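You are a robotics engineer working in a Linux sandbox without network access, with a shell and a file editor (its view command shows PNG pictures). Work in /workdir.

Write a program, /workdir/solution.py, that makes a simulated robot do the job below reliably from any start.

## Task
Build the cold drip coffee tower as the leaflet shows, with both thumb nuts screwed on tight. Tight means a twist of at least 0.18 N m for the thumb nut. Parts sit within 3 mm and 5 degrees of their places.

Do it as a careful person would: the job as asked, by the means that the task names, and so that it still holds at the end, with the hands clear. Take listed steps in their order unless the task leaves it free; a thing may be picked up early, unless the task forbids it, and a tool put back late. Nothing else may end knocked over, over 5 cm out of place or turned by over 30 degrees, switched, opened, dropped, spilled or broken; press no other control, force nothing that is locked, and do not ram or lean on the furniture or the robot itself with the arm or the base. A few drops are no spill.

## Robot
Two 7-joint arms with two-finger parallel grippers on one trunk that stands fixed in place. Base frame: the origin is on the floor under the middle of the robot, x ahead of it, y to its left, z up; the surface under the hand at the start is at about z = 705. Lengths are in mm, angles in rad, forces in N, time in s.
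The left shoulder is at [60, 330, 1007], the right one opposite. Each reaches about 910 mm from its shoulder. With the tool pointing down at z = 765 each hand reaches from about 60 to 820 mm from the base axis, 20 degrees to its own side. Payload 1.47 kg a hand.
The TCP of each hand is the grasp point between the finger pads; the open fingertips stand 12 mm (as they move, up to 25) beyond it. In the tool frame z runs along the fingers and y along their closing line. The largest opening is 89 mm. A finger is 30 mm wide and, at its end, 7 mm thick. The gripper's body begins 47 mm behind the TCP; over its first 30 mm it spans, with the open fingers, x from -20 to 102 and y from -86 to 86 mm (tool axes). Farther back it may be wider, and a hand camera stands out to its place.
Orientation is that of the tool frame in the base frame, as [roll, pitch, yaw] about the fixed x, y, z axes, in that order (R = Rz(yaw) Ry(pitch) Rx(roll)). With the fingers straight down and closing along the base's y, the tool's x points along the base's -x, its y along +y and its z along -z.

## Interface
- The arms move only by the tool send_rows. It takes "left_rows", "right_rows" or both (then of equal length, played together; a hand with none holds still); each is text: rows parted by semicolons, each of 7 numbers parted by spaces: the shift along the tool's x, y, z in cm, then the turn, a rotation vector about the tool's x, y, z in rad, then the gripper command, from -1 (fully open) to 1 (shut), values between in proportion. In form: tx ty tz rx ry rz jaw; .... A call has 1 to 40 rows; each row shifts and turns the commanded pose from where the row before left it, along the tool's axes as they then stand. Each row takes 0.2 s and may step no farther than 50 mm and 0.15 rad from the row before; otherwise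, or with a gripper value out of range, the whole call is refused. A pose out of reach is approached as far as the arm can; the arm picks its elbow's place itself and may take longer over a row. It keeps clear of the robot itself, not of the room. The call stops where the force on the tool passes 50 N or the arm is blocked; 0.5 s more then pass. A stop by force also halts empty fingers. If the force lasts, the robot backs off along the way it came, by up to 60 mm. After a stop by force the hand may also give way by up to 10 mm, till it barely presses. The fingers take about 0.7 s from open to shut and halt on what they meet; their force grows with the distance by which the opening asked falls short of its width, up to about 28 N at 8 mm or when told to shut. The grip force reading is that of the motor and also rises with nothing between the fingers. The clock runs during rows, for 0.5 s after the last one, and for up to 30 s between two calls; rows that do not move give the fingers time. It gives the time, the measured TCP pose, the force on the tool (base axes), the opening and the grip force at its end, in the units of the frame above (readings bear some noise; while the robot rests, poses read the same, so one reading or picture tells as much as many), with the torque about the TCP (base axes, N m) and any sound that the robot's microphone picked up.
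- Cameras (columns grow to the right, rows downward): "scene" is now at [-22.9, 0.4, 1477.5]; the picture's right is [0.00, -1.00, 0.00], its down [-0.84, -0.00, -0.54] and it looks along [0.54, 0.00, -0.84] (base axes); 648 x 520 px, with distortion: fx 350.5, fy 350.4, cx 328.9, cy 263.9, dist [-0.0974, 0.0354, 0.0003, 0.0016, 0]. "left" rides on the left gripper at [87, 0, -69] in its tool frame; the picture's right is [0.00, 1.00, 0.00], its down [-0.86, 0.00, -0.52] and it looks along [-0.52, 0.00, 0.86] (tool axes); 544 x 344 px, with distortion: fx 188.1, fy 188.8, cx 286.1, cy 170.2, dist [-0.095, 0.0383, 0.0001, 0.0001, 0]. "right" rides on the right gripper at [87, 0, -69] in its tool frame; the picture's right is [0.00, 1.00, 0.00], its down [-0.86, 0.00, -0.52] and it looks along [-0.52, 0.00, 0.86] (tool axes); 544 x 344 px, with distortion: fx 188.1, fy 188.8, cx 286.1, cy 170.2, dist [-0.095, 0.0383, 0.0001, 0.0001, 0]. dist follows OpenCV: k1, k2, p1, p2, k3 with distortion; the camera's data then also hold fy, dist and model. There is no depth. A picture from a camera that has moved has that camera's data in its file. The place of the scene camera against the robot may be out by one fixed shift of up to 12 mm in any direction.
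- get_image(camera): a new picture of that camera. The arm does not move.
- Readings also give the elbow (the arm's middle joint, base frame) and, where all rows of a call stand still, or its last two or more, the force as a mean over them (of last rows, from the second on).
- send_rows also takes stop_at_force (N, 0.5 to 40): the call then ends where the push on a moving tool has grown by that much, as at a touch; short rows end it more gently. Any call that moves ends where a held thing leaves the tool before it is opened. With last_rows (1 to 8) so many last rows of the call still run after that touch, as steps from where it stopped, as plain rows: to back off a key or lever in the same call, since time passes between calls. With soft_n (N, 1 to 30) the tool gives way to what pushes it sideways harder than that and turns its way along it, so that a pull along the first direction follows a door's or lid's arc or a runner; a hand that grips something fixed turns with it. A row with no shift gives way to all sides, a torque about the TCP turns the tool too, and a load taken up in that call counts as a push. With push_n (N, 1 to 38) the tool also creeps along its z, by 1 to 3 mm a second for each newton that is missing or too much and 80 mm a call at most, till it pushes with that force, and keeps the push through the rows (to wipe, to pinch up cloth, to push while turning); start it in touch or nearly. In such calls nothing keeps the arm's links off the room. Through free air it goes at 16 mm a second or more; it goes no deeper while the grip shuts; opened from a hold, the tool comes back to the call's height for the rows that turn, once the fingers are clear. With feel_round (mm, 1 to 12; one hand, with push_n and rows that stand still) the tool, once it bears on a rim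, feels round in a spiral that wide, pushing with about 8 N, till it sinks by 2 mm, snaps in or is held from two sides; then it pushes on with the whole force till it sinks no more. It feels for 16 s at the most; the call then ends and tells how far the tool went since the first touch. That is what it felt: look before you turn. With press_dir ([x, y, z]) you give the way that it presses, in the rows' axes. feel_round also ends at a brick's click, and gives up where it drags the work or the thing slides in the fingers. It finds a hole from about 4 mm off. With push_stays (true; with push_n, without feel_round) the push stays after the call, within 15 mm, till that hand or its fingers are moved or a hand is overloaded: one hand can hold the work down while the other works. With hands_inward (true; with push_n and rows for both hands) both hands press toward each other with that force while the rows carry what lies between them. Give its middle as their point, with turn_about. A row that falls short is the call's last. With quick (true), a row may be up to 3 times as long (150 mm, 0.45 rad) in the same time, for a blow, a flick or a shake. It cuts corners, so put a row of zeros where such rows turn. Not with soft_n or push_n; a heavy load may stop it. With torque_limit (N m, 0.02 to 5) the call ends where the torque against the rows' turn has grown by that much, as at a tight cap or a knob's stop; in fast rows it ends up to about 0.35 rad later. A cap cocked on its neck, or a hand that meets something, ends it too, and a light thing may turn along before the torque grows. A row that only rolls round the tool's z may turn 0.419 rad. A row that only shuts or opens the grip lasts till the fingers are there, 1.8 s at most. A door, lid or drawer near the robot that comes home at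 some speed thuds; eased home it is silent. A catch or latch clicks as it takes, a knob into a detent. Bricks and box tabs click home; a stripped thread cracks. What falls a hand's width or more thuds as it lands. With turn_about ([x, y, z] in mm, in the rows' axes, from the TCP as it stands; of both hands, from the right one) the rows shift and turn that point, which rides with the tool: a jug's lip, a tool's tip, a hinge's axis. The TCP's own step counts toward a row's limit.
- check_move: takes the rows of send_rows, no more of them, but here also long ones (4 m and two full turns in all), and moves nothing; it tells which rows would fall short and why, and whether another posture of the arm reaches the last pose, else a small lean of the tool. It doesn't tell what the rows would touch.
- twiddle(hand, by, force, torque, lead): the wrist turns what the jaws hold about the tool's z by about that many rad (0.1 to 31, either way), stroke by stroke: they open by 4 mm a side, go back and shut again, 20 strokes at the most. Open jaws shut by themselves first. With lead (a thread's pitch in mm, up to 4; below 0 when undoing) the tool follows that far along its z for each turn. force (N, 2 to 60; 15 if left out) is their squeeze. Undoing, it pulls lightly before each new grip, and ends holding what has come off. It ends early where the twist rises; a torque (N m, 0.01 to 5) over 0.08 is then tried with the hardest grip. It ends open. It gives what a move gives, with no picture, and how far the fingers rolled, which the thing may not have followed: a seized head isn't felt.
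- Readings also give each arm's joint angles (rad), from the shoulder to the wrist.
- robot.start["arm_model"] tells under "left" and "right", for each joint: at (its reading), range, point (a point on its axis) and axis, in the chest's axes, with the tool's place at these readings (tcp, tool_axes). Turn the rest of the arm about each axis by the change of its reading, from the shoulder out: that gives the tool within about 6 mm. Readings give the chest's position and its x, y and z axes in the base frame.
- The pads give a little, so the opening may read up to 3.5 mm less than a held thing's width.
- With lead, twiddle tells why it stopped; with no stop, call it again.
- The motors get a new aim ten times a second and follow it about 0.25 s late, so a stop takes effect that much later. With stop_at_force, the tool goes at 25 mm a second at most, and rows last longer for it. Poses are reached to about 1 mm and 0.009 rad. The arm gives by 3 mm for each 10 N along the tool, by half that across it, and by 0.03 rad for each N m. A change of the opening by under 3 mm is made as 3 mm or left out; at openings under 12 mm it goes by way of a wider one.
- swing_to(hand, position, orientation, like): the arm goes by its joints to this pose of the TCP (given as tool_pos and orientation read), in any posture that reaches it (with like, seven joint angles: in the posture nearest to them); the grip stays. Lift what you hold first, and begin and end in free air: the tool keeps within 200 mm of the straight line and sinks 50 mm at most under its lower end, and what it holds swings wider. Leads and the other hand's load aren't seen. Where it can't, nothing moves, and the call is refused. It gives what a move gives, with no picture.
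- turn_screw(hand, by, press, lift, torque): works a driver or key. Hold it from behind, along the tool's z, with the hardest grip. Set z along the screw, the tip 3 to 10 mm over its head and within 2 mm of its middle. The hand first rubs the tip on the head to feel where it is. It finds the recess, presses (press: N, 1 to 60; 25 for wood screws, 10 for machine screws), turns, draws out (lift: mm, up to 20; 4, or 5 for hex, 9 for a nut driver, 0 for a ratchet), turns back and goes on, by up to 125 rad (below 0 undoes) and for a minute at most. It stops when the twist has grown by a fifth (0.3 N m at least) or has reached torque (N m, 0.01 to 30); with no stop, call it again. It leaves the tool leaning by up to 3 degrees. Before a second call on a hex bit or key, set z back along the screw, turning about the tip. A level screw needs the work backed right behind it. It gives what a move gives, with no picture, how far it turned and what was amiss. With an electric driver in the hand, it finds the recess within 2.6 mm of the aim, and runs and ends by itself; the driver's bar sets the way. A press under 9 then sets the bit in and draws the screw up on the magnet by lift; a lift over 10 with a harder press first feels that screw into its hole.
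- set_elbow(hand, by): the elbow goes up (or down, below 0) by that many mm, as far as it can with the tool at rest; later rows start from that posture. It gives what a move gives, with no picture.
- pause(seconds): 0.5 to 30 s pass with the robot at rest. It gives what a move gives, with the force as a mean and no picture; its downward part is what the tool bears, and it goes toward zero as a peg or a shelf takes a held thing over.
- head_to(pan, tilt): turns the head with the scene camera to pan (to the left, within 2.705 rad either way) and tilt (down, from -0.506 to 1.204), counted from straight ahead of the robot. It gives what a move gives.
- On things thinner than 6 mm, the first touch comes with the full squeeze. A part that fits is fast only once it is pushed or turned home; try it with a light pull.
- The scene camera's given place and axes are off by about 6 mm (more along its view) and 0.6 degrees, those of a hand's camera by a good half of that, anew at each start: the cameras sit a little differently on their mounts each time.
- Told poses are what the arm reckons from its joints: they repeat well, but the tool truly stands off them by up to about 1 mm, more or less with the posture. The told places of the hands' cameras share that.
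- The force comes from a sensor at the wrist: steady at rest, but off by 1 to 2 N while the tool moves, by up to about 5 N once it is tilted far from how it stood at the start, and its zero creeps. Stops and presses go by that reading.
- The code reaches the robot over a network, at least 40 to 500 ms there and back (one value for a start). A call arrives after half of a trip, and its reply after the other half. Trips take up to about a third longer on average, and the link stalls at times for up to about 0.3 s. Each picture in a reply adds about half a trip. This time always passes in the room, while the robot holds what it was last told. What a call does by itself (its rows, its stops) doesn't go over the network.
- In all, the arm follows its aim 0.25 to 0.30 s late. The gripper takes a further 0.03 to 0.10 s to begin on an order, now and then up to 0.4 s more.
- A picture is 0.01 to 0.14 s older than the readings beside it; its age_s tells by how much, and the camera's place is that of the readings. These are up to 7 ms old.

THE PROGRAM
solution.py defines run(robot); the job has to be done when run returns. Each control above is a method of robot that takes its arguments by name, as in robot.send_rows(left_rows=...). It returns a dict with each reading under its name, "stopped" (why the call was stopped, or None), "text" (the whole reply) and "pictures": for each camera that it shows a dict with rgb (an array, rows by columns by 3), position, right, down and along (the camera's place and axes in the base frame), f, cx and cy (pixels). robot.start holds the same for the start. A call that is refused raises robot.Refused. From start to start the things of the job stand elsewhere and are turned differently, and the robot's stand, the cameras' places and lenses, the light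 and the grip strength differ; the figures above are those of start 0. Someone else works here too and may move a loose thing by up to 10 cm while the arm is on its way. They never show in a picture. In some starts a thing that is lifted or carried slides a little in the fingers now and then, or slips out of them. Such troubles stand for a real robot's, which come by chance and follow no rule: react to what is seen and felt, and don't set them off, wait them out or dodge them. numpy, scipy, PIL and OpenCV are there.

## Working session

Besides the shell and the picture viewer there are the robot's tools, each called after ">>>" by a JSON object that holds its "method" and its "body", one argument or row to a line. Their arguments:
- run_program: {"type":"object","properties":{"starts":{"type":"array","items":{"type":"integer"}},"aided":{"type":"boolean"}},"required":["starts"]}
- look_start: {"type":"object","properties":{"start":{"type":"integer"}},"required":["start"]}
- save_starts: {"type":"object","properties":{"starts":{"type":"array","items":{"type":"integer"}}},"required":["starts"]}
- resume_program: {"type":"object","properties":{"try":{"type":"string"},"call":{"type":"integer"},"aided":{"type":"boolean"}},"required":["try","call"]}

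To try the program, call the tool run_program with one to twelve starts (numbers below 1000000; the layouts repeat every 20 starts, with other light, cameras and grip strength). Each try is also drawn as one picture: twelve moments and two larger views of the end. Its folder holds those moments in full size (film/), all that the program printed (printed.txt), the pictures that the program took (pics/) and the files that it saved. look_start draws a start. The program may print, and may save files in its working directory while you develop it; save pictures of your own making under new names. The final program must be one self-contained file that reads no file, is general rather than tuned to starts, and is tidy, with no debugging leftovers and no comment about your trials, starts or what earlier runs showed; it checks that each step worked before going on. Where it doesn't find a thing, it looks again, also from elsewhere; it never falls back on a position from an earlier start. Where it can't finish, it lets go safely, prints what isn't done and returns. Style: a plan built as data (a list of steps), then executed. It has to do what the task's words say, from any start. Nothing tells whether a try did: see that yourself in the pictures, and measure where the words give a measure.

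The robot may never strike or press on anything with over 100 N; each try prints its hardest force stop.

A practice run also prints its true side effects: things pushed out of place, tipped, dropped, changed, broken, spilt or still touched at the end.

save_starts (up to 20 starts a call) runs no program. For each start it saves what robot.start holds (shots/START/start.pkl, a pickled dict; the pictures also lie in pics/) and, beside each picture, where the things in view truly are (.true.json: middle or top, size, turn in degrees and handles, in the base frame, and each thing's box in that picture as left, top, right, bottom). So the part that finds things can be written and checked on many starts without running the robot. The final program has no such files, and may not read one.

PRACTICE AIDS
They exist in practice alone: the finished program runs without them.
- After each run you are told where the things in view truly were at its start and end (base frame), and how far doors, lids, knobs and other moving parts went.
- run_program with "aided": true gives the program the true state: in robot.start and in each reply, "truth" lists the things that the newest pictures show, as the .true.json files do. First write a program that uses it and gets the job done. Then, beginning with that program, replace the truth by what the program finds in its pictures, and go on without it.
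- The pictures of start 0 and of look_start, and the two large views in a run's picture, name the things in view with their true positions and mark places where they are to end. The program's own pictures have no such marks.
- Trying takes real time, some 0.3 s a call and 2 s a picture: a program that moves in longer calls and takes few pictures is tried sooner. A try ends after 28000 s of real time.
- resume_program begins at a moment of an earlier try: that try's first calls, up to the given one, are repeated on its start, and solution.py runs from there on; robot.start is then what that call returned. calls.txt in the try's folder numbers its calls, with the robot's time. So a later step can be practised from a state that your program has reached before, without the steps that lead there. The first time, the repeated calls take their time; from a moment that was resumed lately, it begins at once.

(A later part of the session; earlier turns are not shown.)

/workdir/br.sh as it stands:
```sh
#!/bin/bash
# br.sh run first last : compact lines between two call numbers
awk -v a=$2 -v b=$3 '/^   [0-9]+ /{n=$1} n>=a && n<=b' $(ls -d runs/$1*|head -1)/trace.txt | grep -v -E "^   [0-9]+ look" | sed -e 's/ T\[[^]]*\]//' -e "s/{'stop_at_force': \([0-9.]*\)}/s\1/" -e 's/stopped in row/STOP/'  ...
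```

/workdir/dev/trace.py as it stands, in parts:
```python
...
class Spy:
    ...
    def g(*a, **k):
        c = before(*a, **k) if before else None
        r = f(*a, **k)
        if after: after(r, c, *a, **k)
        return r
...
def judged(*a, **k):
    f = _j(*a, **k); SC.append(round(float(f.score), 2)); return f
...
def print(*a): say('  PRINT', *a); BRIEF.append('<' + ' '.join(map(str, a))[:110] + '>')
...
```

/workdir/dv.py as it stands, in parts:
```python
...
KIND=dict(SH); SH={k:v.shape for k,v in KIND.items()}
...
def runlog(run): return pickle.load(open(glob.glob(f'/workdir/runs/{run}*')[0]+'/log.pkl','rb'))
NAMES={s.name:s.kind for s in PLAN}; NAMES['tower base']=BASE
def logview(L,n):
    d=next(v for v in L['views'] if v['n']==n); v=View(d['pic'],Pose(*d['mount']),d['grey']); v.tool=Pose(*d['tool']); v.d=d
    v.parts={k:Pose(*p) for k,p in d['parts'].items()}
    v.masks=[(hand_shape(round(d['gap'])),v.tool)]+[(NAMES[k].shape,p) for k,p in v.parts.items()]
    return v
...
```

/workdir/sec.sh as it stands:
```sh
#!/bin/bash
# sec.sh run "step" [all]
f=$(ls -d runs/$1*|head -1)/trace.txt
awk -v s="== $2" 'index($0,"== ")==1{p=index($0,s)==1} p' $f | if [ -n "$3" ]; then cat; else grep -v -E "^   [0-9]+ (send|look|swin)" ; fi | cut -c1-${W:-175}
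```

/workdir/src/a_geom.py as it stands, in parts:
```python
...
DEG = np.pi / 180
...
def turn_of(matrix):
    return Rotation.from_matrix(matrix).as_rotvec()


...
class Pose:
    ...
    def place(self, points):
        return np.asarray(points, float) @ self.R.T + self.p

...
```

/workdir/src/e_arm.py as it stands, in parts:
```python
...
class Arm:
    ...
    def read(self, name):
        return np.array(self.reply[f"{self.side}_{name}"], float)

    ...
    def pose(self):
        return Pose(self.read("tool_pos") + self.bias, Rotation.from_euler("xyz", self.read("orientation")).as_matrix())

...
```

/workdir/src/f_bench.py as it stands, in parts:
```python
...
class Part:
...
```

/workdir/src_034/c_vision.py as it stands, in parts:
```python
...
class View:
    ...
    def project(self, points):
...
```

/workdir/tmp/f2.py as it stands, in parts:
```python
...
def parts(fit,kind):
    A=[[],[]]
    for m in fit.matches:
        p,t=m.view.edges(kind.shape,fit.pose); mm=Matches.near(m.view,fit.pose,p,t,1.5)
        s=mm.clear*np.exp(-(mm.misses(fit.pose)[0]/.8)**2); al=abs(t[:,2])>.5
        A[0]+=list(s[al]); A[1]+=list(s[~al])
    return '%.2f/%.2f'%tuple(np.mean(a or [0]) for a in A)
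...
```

View /workdir/runs/036_start143/film.png

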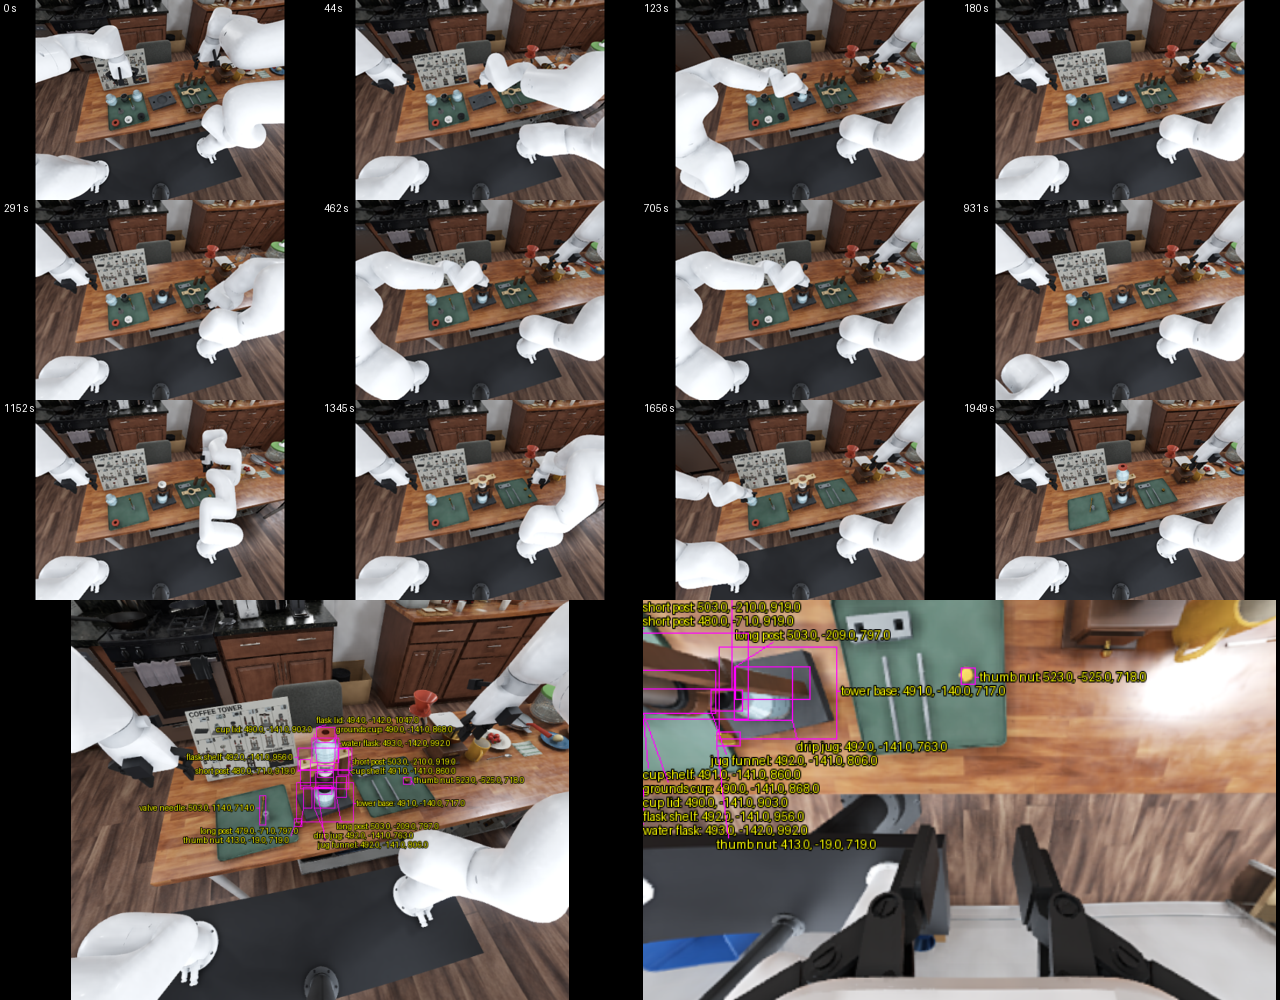

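```bash
cd /workdir; W=130 ./br.sh 036_start143 858 881 | cut -c1-130; echo; ./br.sh 036_start143 712 724; echo; sed -n '293,330p' runs/036_start143/trace.txt | grep -v -E "^   [0-9]+ " | sed -e 's/\[0. 0. 0.\] \[0. 0. 0.\] //' -e 's/  */ /g' | cut -c1-130; sed -n '330,865p' runs/036_start143/trace.txt | grep lowered | awk '{printf "%s ", $3}'; sed -n '855,925p' runs/036_start143/trace.txt | grep -v -E "^   [0-9]+ " | sed -e 's/\[0. 0. 0.\] \[0. 0. 0.\] //' -e 's/  */ /g' | cut -c1-130
```

```text
 858 send r [ 442.5 -548.2 765.4] F[-0.4 0.5 0.2] gap 25.8 j6 0.5 el 1275 
 859 send r [ 442.5 -548. 959.5] F[-0.2 0.4 0.3] gap 25.8 j6 1.1 el 1304 
 860 send r [ 434.8 -220.9 1047.9] F[-0.3 0.4 0.4] gap 25.8 j6 1.3 el 1300 
 held d is [ 434.4 -222. 1016.8] y9.1 t[-0.2 -0.2] 0.71 0.73 true [-0.4 1. -0.8] 179
 seat d [ 0.8 -1. 0. ] [ 504.2 -211.4 962. ] y9.0 t[0. 0.] 
 862 send r [ 505.2 -210.1 1046.8] F[-0.2 0.5 0.8] gap 25.8 j6 1.3 el 1303 
 863 send r [ 504.7 -210.1 1024.1] F[-0.1 0.5 0.3] gap 25.8 j6 1.3 el 1302 s6 
 held d is [ 504.2 -210.9 992.9] y9.1 t[0.2 0.1] 0.76 0.81 true [-0.2 0.9 -0.9] 180
 seat d [-0.3 1.3 -0. ] [ 503.9 -210.1 962. ] y9.9 t[0. 0.] 
 865 send r [ 504.7 -210.1 1024.2] F[-0.1 0.5 0.3] gap 25.8 j6 1.3 el 1302 
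 866 send r [ 504.6 -209.1 1010.6] F[-0.2 0.5 0.6] gap 25.8 j6 1.2 el 1302 s6 
 held d is [ 504.2 -210.1 979.7] y9.1 t[0.2 0.1] 0.77 0.81 true [-0.2 1.1 -0.7] 180
 seat d [-1.2 0.1 0.1] [ 502.7 -210. 962. ] y9.3 t[0. 0.] 
 868 send r [ 503.2 -209. 1005.8] F[-0.1 0.3 0.6] gap 25.8 j6 1.2 el 1302 s3 
 lined up, off [ 0.1 -0.1 -0.2]
 869 send r [ 504. -208.8 1005. ] F[-0.3 0.5 1.4] gap 25.8 j6 1.2 el 1302 s3.0 STOP 5 (right hand): the force on the tool changed 
 lowered to 12.0 for -5.0 STOP
 870 send r [ 504.2 -209.1 1005.1] F[0.1 0.2 1.3] gap 25.8 j6 1.2 el 1302 {'torque_limit': 0.08} 
 871 send r [ 504.2 -209.1 1005.1] F[-0.1 0.2 1. ] gap 33.7 j6 1.2 el 1302 
 872 send r [ 503.9 -209. 1005.1] F[-0.2 0.5 1.2] gap 33.7 j6 1.2 el 1302 
 TEXT heard: thud
 873 send r [ 502.4 -209. 999.8] F[-0.2 0.5 1.2] gap 33.7 j6 1.2 el 1302 
 874 send r [ 502.4 -209. 999.9] F[-0.3 0.7 1.2] gap 0.0 j6 1.2 el 1302 
 PRINT first thumb nut: the first thumb nut slipped out of the fingers
 find_again first thumb nut [ 503. -209.8 978.3]
 875 send r [ 502.4 -209. 999.9] F[-0.2 0.6 1.2] gap 41.5 j6 1.2 el 1302 
 876 send r [ 502.4 -209. 999.9] F[-0.2 0.6 1.2] gap 41.5 j6 1.2 el 1302 
 877 send r [ 502.9 -210. 1035.3] F[-0.1 0.6 0.9] gap 41.5 j6 1.3 el 1303 
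 878 send r [ 472.4 -138.2 1034.1] F[-0.3 0.4 1.1] gap 41.5 j6 0.9 el 1293 
 879 send r [ 482.6 -134.8 990.1] F[-1. -0.2 6.4] gap 38.4 j6 0.7 el 1296 STOP 3 (right hand): the force on the tool passed its li
 PRINT first thumb nut: the right arm stopped on its way: STOP 3 (right hand): the force on the tool passed its limit at 62 N (the
 find_again first thumb nut [ 503. -209.8 978.3]
 880 send r [ 481.5 -135.6 990.3] F[-0.6 0.2 4.6] gap 38.4 j6 0.7 el 1296 
 881 send r [ 481.5 -135.6 990.3] F[-0.7 0.2 4.6] gap 38.4 j6 0.7 el 1296 

 712 send r [ 613.8 -545.4 829.3] F[-0.5 0.5 0.3] gap 24.1 j6 1.9 el 1047 
 713 send r [ 613.8 -545.5 829.8] F[-0.6 0.2 1.6] gap 29.9 j6 1.9 el 1047 
 PRINT first short post: toppled
 find_again first short post [ 602.5 -546.2 809.3]
 714 send r [ 613.7 -545.4 829.8] F[-0.7 0.3 0.6] gap 40.1 j6 1.9 el 1048 
 715 send r [ 612. -545.4 848.9] F[-0.6 0.4 0.4] gap 40.1 j6 2.0 el 1049 
 SHORT row 1 (row 1: the arm is stretched; short by 20.0 mm and 0.0 rad)
 717 send r [ 610.2 -543.9 860.6] F[-0.5 0.2 0.7] gap 40.1 j6 2.0 el 1052 
 SHORT row 1 (row 1: the arm is stretched; short by 25.0 mm and 0.0 rad)
 found again [ 581.9 -542.6 707.9] y0.7 t[-0.1 -0. ] tilt 0 true [-0.8 0.7 0.6] 0
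 pick first short post right grip 0 [ 581.9 -542.6 707.9] y-89.3 t[-0.1 -0. ] tilt 0
 720 send r [ 608.4 -543.6 873. ] F[-0.5 0.5 0.3] gap 40.1 j6 2.0 el 1060 
 SHORT row 1 (row 1: the arm is stretched; short by 13.0 mm and 0.0 rad)
 PRINT first short post: the right arm stopped on its way: it fell short
 pick first short post right grip 1 [ 581.9 -542.6 707.9] y-89.3 t[-0.1 -0. ] tilt 0
 PRINT first short post: the right arm finds no free way
 pick first short post right grip 1 [ 581.9 -542.6 707.9] y-89.3 t[-0.1 -0. ] tilt 0
 721 send r [ 607.8 -543. 884.7] F[-0.5 0.4 0.5] gap 40.1 j6 2.0 el 1066 
 722 send r [ 582.4 -539.6 924.3] F[-0.5 0.5 0.3] gap 40.1 j6 1.0 el 1272 
 723 send r [ 582.3 -539.8 924.2] F[-0.5 0.5 0.3] gap 40.1 j6 1.0 el 1272 
 stays True [0.34] 0.13
 track first short post moved [ 0. 0. -0.] [ 581.9 -542.6 707.8] y-89.2 t[-0.2 -0. ] true [-0.8 0.6 0.7] 0

 find_again grounds cup [581. 154.7 829.1]
 found again [575.9 152.5 711.1] y-0.0 t[-0. -0.] tilt 0 true [ 1.1 -0.5 1.9] 10
 pick grounds cup left grip 0 [575.9 152.5 711.1] y-45.0 t[-0. -0.] tilt 0
 stays True [0.36] 0.39
 track grounds cup moved [ 0.3 -0.2 0.1] [576.2 152.3 711.2] y-45.1 t[-0.1 -0. ] true [ 0.9 -0.3 1.8] 10
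 stays True [0.28] 0.25
 track grounds cup moved [-0.1 -0. 0.1] [576.1 152.3 711.3] y-45.3 t[-0.1 -0. ] true [ 1. -0.2 1.7] 10
 track grounds cup moved [-0.1 -0. 0.1] [576. 152.2 711.4] y-46.4 t[-0.2 -0. ] true [ 1.1 -0.2 1.6] 10
 held d is [ 434.1 -101.7 911. ] y-35.9 t[-0.1 0.3] 0.7 0.7 true [ 2. -2.5 4. ] 11
 seat d [-0.3 0.9 0.4] [ 491.7 -141.2 835.3] y99.5 t[0. 0.] 
 held d is [ 492.7 -141.4 885.7] y-35.3 t[-0.1 -0. ] 0.74 0.74 true [ 2.4 -2.6 4.3] 11
24.7 13.4 12.9 13.3 13.4 13.7 13.1 12.7 13.2 13.7 11.6 13.1 13.4 14.3 12.6 12.1 13.0 12.1 13.7 13.2 14.0 13.8 12.2 11.5 14.5 13.9 11.6 11.7 13.3 12.1 13.2 12.6 14.6 13.8 10.3 10.5 11.0 10.9 11.7 11.0 10.6 11.9 11.1 11.0 11.4 11.1 11.6 9.6 10.8 11.3 10.9 12.2 11.4 11.5 11.1 10.0 10.8 11.6 11.7 9.2 10.0 11.7 10.5 11.4 11.2 12.1 11.4 8.8 11.0 10.8 12.5  held d is [ 484.7 -137.3 850.7] y-35.3 t[-0.1 -0. ] 0.76 0.77 true [ 2.4 -1.7 4.3] 11
 lined up, off [0. 0.2 0.4]
 lowered to 12.5 for -5.0 STOP
 held d is [ 488.5 -140.3 851.3] y-35.3 t[-0.1 -0. ] 0.77 0.77 true [ 2.6 -1.7 3.7] 11
 PRINT grounds cup: the grounds cup does not go into its place
 set_down [577.8 153.1 711.6] y-46.4 t[-0.2 -0.1]
 held d is [577.6 153.3 785.7] y-46.4 t[-0.3 -0.3] 0.75 0.74 true [ 1.6 -2.1 4.3] 11
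 lowered to 0.2 for -8 STOP
 pick grounds cup right grip 1 [579.5 152. 711.9] y88.6 t[-0.3 -0.3] tilt 0
 stays False [0.15] 0.4
 PRINT grounds cup: the grounds cup was not where it had been
 find_again grounds cup [579.3 151.8 743.9]
 SHORT row 13 (row 13: the arm would meet the other arm; short by 6.0 mm and 0.122 rad)
 SHORT row 3 (row 3: the arm would meet the other arm; short by 7.0 mm and 0.0 rad)
 found again [578.7 143.8 710.9] y0.0 t[-0.1 -0. ] tilt 0 true [1.4 0.2 2.1] 11
 pick grounds cup left grip 1 [578.7 143.8 710.9] y-60.0 t[-0.1 -0. ] tilt 0
 stays False [0.3] 0.41
 PRINT grounds cup: the grounds cup was not where it had been
 find_again grounds cup [578.6 143.8 742.9]
 found again [586.8 144.7 713.6] y-0.1 t[-11.2 -1.1] tilt 11 true [-0.6 -0.1 0. ] 11
 pick grounds cup right grip 2 [586.8 144.7 713.6] y45.5 t[-11.2 -1.1] tilt 11
```

```bash
cd /workdir; ./br.sh 036_start148 800 817 | cut -c1-135; echo; ./sec.sh 036_start143 "valve needle" | grep -E "stays|found|pick" | sed -e 's/  */ /g' | cut -c1-110 | head -24; ./sec.sh 036_start148 "valve needle" | grep -E "stays|found|pick|set_d" | sed -e 's/  */ /g' | cut -c1-110; echo; for f in runs/03[34]*/trace.txt; do awk '/^== /{n=($0~/nut/)} n&&/lowered/{printf "%s ", $3}' $f; done
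```

```text
 800 send l [482.5 119.6 841.1] F[ 0.4 -0.1 0.2] gap 29.6 j6 0.7 el 1288 
 stays True [0.49] 0.06
 track valve needle moved [-0. 1. -0.] [358.5 130.5 706.1] y2.2 t[56.9 -4.4] true [ 0.9 -0.5 2.6] 88
 802 send l [482.7 120. 772.5] F[ 0.2 -0.2 0.4] gap 29.6 j6 0.5 el 1269 s6 
 stays True [0.5] 0.04
 track valve needle moved [-0.1 0.3 -0.1] [358.5 130.8 706. ] y1.4 t[56.9 -4.7] true [ 1. -0.4 2.1] 88
 804 send l [482.1 120. 738.4] F[ 0.4 -0.5 0.2] gap 29.6 j6 0.4 el 1255 s6 
 track valve needle moved [-0.5 0.3 -0.2] [357.9 131.2 705.8] y1.4 t[56.9 -4.9] true [ 1.6 -0.5 2.4] 88
 806 send l [482.1 120. 738.6] F[ 0. -0.6 0.4] gap 14.1 j6 0.4 el 1255 
 808 send l [482.3 120.3 762.9] F[ 0.4 0. -0.1] gap 14.1 j6 0.4 el 1265 
 809 send l [ 483.9 120.8 1081.1] F[ 0.2 -0.1 -0.1] gap 14.1 j6 1.3 el 1303 
 810 swin l [ 404.5 -70.7 1216.8] F[ 0.6 -0.1 -0.8] gap 14.1 j6 0.6 el 1296 
 812 send l [ 404.8 -70.7 1216.9] F[ 0.6 0.1 -0.8] gap 14.1 j6 0.6 el 1296 
 813 swin l [ 394.2 -10.8 1184.8] F[ 0.4 0. -0.1] gap 14.1 j6 1.4 el 1304 
 814 send l [ 407.1 -21.7 1012.4] F[ 0.7 -1.6 6.1] gap 14.1 j6 0.8 el 1305 STOP 7 (left hand): the force on the tool passed its limit a
 PRINT valve needle: the left arm stopped on its way: STOP 7 (left hand): the force on the tool passed its limit at 68 N (the readings 
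 815 send l [ 406.7 -19.9 1170.2] F[0. 0.1 0. ] gap 14.1 j6 1.3 el 1305 
 PRINT valve needle: the left arm stopped on its way: it fell short
 set_down [358. 130.9 705.8] y1.5 t[56.9 -4.7]
 816 swin l [ 482. 120.4 1079.9] F[ 0.4 0.1 -0.2] gap 14.1 j6 1.3 el 1304 
 817 send l [481. 118. 814.1] F[ 0.5 -0.2 0.1] gap 14.1 j6 0.6 el 1284 

 pick valve needle left grip 0 [467.6 97.8 705. ] y-15.2 t[ 0.6 -0.5] tilt 1
 stays True [0.39] 0.38
 stays False [0.26] 0.34
 found again [467.4 97.2 708. ] y0.0 t[1.2 0.7] tilt 1 true [-0.8 -0.1 1.1] 2
 pick valve needle left grip 0 [467.4 97.2 708. ] y-15.0 t[1.2 0.7] tilt 1
 stays True [0.36] 0.41
 stays True [0.42] 0.36
 found again [438. 127.5 712.9] y-10.2 t[ 56.2 -11.1] tilt 89 true [ 0.3 -0.7 -0.4] 88
 pick valve needle left grip 3 [438. 127.5 712.9] y-10.2 t[ 56.2 -11.1] tilt 89
 stays True [0.39] 0.11
 stays False [0.47] 0
 found again [439.2 126.9 713.3] y-9.8 t[ 56.3 -10.4] tilt 89 true [-1.1 -0.9 -0.1] 88
 pick valve needle left grip 3 [439.2 126.9 713.3] y-9.8 t[ 56.3 -10.4] tilt 89
 stays True [0.33] 0.02
 stays False [0.41] 0
 found again [439. 127.2 715.4] y168.7 t[ 56.3 -10.7] tilt 91 true [-0.8 -0.9 0.3] 88
 pick valve needle left grip 3 [439. 127.2 715.4] y168.7 t[ 56.3 -10.7] tilt 91
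 stays True [0.49] 0.12
 stays False [0.39] 0
 found again [438.6 127.1 713.6] y-9.6 t[ 56.3 -10.5] tilt 89 true [-0.5 -1. -0.3] 88
 pick valve needle left grip 3 [438.6 127.1 713.6] y-9.6 t[ 56.3 -10.5] tilt 89
 stays True [0.54] 0.08
 stays False [0.45] 0
 found again [438.9 127.1 714.1] y167.8 t[ 56.3 -10.6] tilt 90 true [-0.8 -0.9 0.4] 88
 pick valve needle left grip 0 [389.6 160.4 708.6] y-15.2 t[ 2.1 -3.1] tilt 4
 stays True [0.49] 0.35
 stays True [0.38] 0.24
 found again [355.4 130.8 718.7] y176.0 t[57.1 -4.1] tilt 91 true [ 3.8 -1. -3.3] 88
 pick valve needle left grip 3 [355.4 130.8 718.7] y176.0 t[57.1 -4.1] tilt 91
 stays False [0.0] 0
 found again [357.5 129.6 712.8] y-4.3 t[57.1 -3.6] tilt 88 true [ 1.7 -0.5 -1.2] 88
 pick valve needle left grip 3 [357.5 129.6 712.8] y-4.3 t[57.1 -3.6] tilt 88
 stays False [0.4] 0
 found again [358.4 130.3 713.1] y-5.0 t[57.2 -3.8] tilt 89 true [ 0.8 -0.8 -0.3] 88
 pick valve needle left grip 3 [358.4 130.3 713.1] y-5.0 t[57.2 -3.8] tilt 89
 stays False [0.45] 0
 found again [358.5 129.5 706.1] y3.3 t[57. -3.6] tilt 86 true [ 0.8 -0.3 3.1] 88
 pick valve needle left grip 3 [358.5 129.5 706.1] y3.3 t[57. -3.6] tilt 86
 stays True [0.49] 0.06
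 stays True [0.5] 0.04
 set_down [358. 130.9 705.8] y1.5 t[56.9 -4.7]
 pick valve needle left grip 3 [359.7 131.3 706.4] y0.7 t[56.9 -4.5] tilt 85
 stays True [0.4] 0.12
 stays False [0.23] 0

8.0 6.6 9.5 9.4 7.7 8.2 6.6 7.8 8.6 7.8 7.4 10.2 8.4 7.9 8.4 7.8 8.0 7.1 -1.0 8.6 6.7 8.4 7.5 0.2 8.8 7.8 7.6 5.9 7.2 
```

```bash
cd /workdir; sed -n '20,60p' dv.py; cat tmp/f1.py; ./sec.sh 036_start148 "first thumb nut" | sed -e 's/  */ /g' | cut -c1-130; ./sec.sh 036_start143 "first thumb nut" all | grep -E "look" | head -12 | tr -d '\n'
```

```text
def calpic(p,mount):
    c=View(p,mount).camera; q=dict(p); q.update(position=c.p,right=c.R[:,0],down=c.R[:,1],along=c.R[:,2]); return q
SH={'tower base':BASE,'long post':LONG_POST,'short post':SHORT_POST,'drip jug':JUG,'jug funnel':FUNNEL,'cup shelf':CUP_SHELF,'grounds cup':CUP,'sieve disc':SIEVE,'cup lid':CUP_LID,'flask shelf':FLASK_SHELF,'water flask':FLASK,'valve needle':NEEDLE,'flask lid':FLASK_LID,'thumb nut':NUT}
KIND=dict(SH); SH={k:v.shape for k,v in KIND.items()}
def truepose(t): return upright(np.array(t['centre'])-[0,0,t['size'][2]/2],t['yaw']*DEG)
def toolpose(r,h): return Pose(r[h+'_tool_pos'],Rotation.from_euler('xyz',r[h+'_orientation']).as_matrix())
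def runlog(run): return pickle.load(open(glob.glob(f'/workdir/runs/{run}*')[0]+'/log.pkl','rb'))
NAMES={s.name:s.kind for s in PLAN}; NAMES['tower base']=BASE
def logview(L,n):
    d=next(v for v in L['views'] if v['n']==n); v=View(d['pic'],Pose(*d['mount']),d['grey']); v.tool=Pose(*d['tool']); v.d=d
    v.parts={k:Pose(*p) for k,p in d['parts'].items()}
    v.masks=[(hand_shape(round(d['gap'])),v.tool)]+[(NAMES[k].shape,p) for k,p in v.parts.items()]
    return v
class Fake:
    def __init__(s,L): s.start=L['model']
def rebuilt(run,name):
    L=runlog(run); b=Builder(Fake(L)); st=L['states'][name]
    for k,(p,R,placed) in st['parts'].items(): b.parts[k].pose,b.parts[k].placed=Pose(p,R),placed
    return b,next(s for s in PLAN if s.name==name)
exec(open('/workdir/dv.py').read())
import re
def cases(run):
    L=runlog(run); lines=open(glob.glob(f'runs/{run}*')[0]+'/trace.txt').read().splitlines(); out=[]
    for i,l in enumerate(lines):
        if l.startswith('  find_again') and '[' in l:
            name=l[13:l.index(' [')]; near=np.array([float(x) for x in l[l.index('[')+1:-1].split()])
            ns=[int(x.split()[0]) for x in lines[i:i+40] if x.endswith(' look')][:3]
            if len(ns)==3: out.append((L,name,near,ns))
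    return out
def setup(L,name,ns):
    V=[logview(L,n) for n in ns]; b=Builder(Fake(L))
    for k,p in V[0].parts.items(): b.parts[k].pose=p
    return b,V
def tru(V,name,pose):
    k=NAMES[name]; mid=pose.place([0,0,k.shape.height/2])
    T=[(norm(np.array(t['centre'])-mid),t['tilt']) for v in V for t in v.d['truth'] or [] if KIND.get(t['name']) is k]
    return '%.0f/%d'%min(T) if T else '-'
if __name__=='__main__':
  for run in sys.argv[1:]:
    for L,name,near,ns in cases(run):
        b,V=setup(L,name,ns); t0=time.time()
        F=b.search(b.parts[name],V,near,200,4,True)
        print(f'{name:18s}{time.time()-t0:3.0f}s',' | '.join(f'{f.score:.2f} n{f.count} t{f.pose.tilt/DEG:.0f} d{norm((f.pose.place(NAMES[name].shape.middle)-near)[:2]):.0f} e{tru(V,name,f.pose)}' for f in F[:4]))
== first thumb nut at call 517
 pick first thumb nut right grip 0 [ 338.8 -494.7 710.1] y-15.0 t[-0. -0.] tilt 0
 stays True [0.49] 0.49
 track first thumb nut moved [-0.2 -0.1 -0. ] [ 338.6 -494.8 710.1] y-15.0 t[-0. -0.] true [-0.6 -0.2 -1.1] 0
 stays True [0.41] 0.51
 track first thumb nut moved [-0.2 -0.4 -0. ] [ 338.4 -495.2 710.1] y-15.0 t[-0. -0.] true [-0.4 0.2 -1.1] 0
 track first thumb nut moved [-0.1 -0.2 0. ] [ 338.3 -495.4 710.1] y-15.0 t[ 0. -0.] true [-0.3 0.4 -1.1] 0
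 PRINT first thumb nut: toppled
 find_again first thumb nut [ 355.1 -495.1 781.7]
 found again [ 326.2 -467.4 714.4] y25.5 t[9.3 0.9] tilt 9 true [-0.7 1.3 -1.3] 90
 pick first thumb nut right grip 0 [ 326.2 -467.4 714.4] y-4.9 t[9.3 0.9] tilt 9
 stays True [0.29] 0.53
 track first thumb nut moved [-0.4 0.3 -0.1] [ 325.8 -467.1 714.3] y-5.2 t[12.1 -1.4] true [-0.7 1.3 -1.1] 90
 stays False [0.21] 0.63
 PRINT first thumb nut: the first thumb nut was not where it had been
 find_again first thumb nut [ 327.7 -467.3 723.1]
 found again [ 332.9 -472.3 723.3] y-71.4 t[-40. 40.8] tilt 95 true [ 0.4 -0.1 -0.6] 90
 PRINT TROUBLE the first thumb nut is out of reach
   830 look   832 look   834 look   836 look   844 look   846 look   848 look   851 look   853 look   855 look   857 look   861 look
```

```bash
cd /workdir; cat > tmp/n1.py <<'EOF'
exec(open('/workdir/dv.py').read())
L=runlog('036_start143'); rows=[]
def crop(v,P,r=16,s=6):
    u=v.project(np.array([P]))[0].astype(int); im=np.clip(v.image,0,255).astype(np.uint8)[:,:,::-1]
    im=cv2.copyMakeBorder(im,60,60,60,60,0); return cv2.resize(im[u[1]+60-r:u[1]+60+r,u[0]+60-r:u[0]+60+r],(160,160),interpolation=cv2.INTER_CUBIC)
up=[crop(logview(L,n),[449,-552,718],r) for n,r in ((830,20),(832,28),(834,36))]
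P=logview(L,851).parts['first thumb nut'].p+[0,0,9]
dn=[crop(logview(L,n),P,r) for n,r in ((844,14),(846,14),(848,14),(851,20),(853,28),(855,36))]
L=runlog('036_start148'); ns=[v['n'] for v in L['views'] if 530<v['n']<560]; print(ns)
ly=[crop(logview(L,n),[327,-466,722],20) for n in ns[:6]]
z=np.zeros_like(up[0]); cv2.imwrite('tmp/n1.png',np.vstack([np.hstack([z]*3+up),np.hstack(dn),np.hstack((ly+[z]*6)[:6])]))
EOF
python3 tmp/n1.py
```

```text
[535, 537, 539, 542, 544, 548, 550, 552, 559]
```

View /workdir/tmp/n1.png

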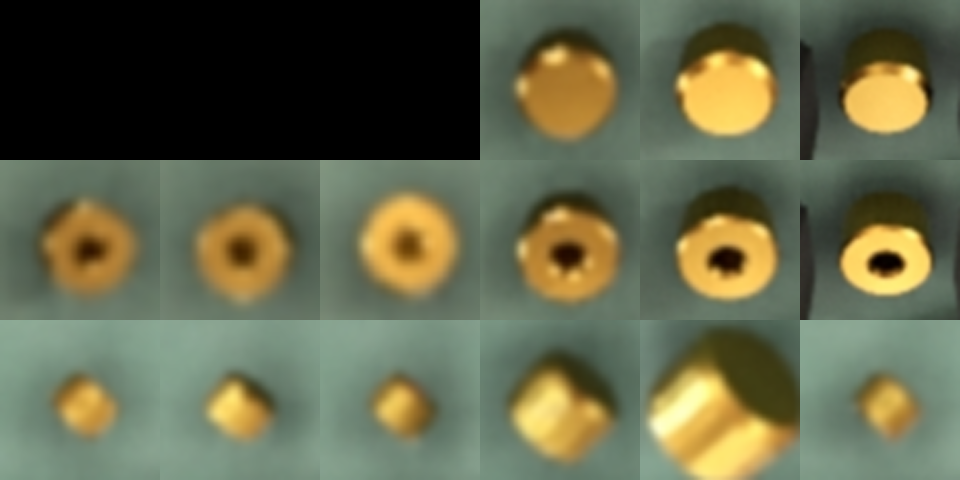

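```bash
cd /workdir; cat > tmp/n2.py <<'EOF'
exec(open('/workdir/dv.py').read())
import re
for run in ('036_start143','036_start148'):
    L=runlog(run); lines=open(glob.glob(f'runs/{run}*')[0]+'/trace.txt').read().splitlines(); name=None
    for i,l in enumerate(lines):
        if l.startswith('  pick'): name=re.match(r'  pick (.*) (left|right) grip',l)[1]
        if 'stays False' in l:
            n=int(lines[i-1].split()[0]); v=logview(L,n); P=v.parts[name]; k=NAMES[name]; part=Part(name,k,P)
            f=judged(k,[v],P,part.slack); g=judged(k,[v],P,[1.5,1.5,1.5,.02,.02,.02])
            mid=P.place([0,0,k.shape.height/2]); T=min((np.array(t['centre'])-mid for t in v.d['truth'] if KIND.get(t['name']) is k),key=norm,default=None)
            print(run[-3:],n,name,l.strip(),'free',round(f.score,2),f.count,(f.pose.place(k.shape.middle)-part.middle).round(1),(turn_of(f.pose.R@P.R.T)/DEG).round(),'tight',round(g.score,2),'true',T)
EOF
python3 tmp/n2.py
```

```text
143 565 grounds cup stays False [0.15] 0.4 free 0.15 217 [ 0.1 -2.1  0.6] [-0.  0.  0.] tight 0.16 true [ 0.66 -7.83  1.12]
143 581 grounds cup stays False [0.3] 0.41 free 0.3 217 [1.1 0.3 3.6] [-0. -0. -0.] tight 0.32 true [1.37 0.16 2.12]
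143 1068 valve needle stays False [0.26] 0.34 free 0.26 193 [ 0.5 -0.3  0.2] [-2. -0.  2.] tight 0.26 true [-0.51  2.4   4.05]
143 1111 valve needle stays False [0.47] 0 free 0.47 228 [-13.3   2.9 -13.7] [1. 5. 1.] tight 0.43 true [-0.18 -0.84  0.23]
143 1129 valve needle stays False [0.41] 0 free 0.41 228 [-10.9   2.  -11.3] [ 1.  4. -0.] tight 0.41 true [-0.83 -0.98 -0.65]
143 1147 valve needle stays False [0.39] 0 free 0.39 228 [-12.1   2.2 -13.4] [ 1.  4. -0.] tight 0.32 true [ 0.02 -1.05 -1.06]
143 1165 valve needle stays False [0.45] 0 free 0.45 228 [-10.9   2.  -12.5] [1. 4. 1.] tight 0.42 true [-0.27 -0.97 -0.67]
143 1181 valve needle stays False [0.31] 0 free 0.31 232 [-5.3  0.1 -5.3] [0. 2. 2.] tight 0.3 true [-0.8  -0.88  0.37]
148 381 first short post stays False [0.08] 0 free 0.08 163 [ 1.5  0.9 -1. ] [11. -7.  5.] tight 0.09 true [ 4.7  -1.48  1.87]
148 544 first thumb nut stays False [0.21] 0.63 free 0.21 116 [ 1.5 -0.5  1.7] [-3.  7.  1.] tight 0.18 true [-0.74  1.35 -1.13]
148 744 valve needle stays False [0.0] 0 free 0.0 0 [-16.5   1.1 -30.3] [ 1. 10.  1.] tight 0.37 true [ 3.76 -1.02 -3.34]
148 763 valve needle stays False [0.4] 0 free 0.4 234 [ -5.8  -0.5 -10.3] [0. 7. 2.] tight 0.58 true [ 1.67 -0.52 -1.22]
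148 782 valve needle stays False [0.45] 0 free 0.45 234 [-5.2 -0.3 -7.5] [0. 4. 1.] tight 0.59 true [ 0.81 -0.84 -0.34]
148 830 valve needle stays False [0.23] 0 free 0.23 228 [-7.2  1.1 -6.3] [-0. -0. -1.] tight 0.22 true [10.54  1.45 16.28]
```

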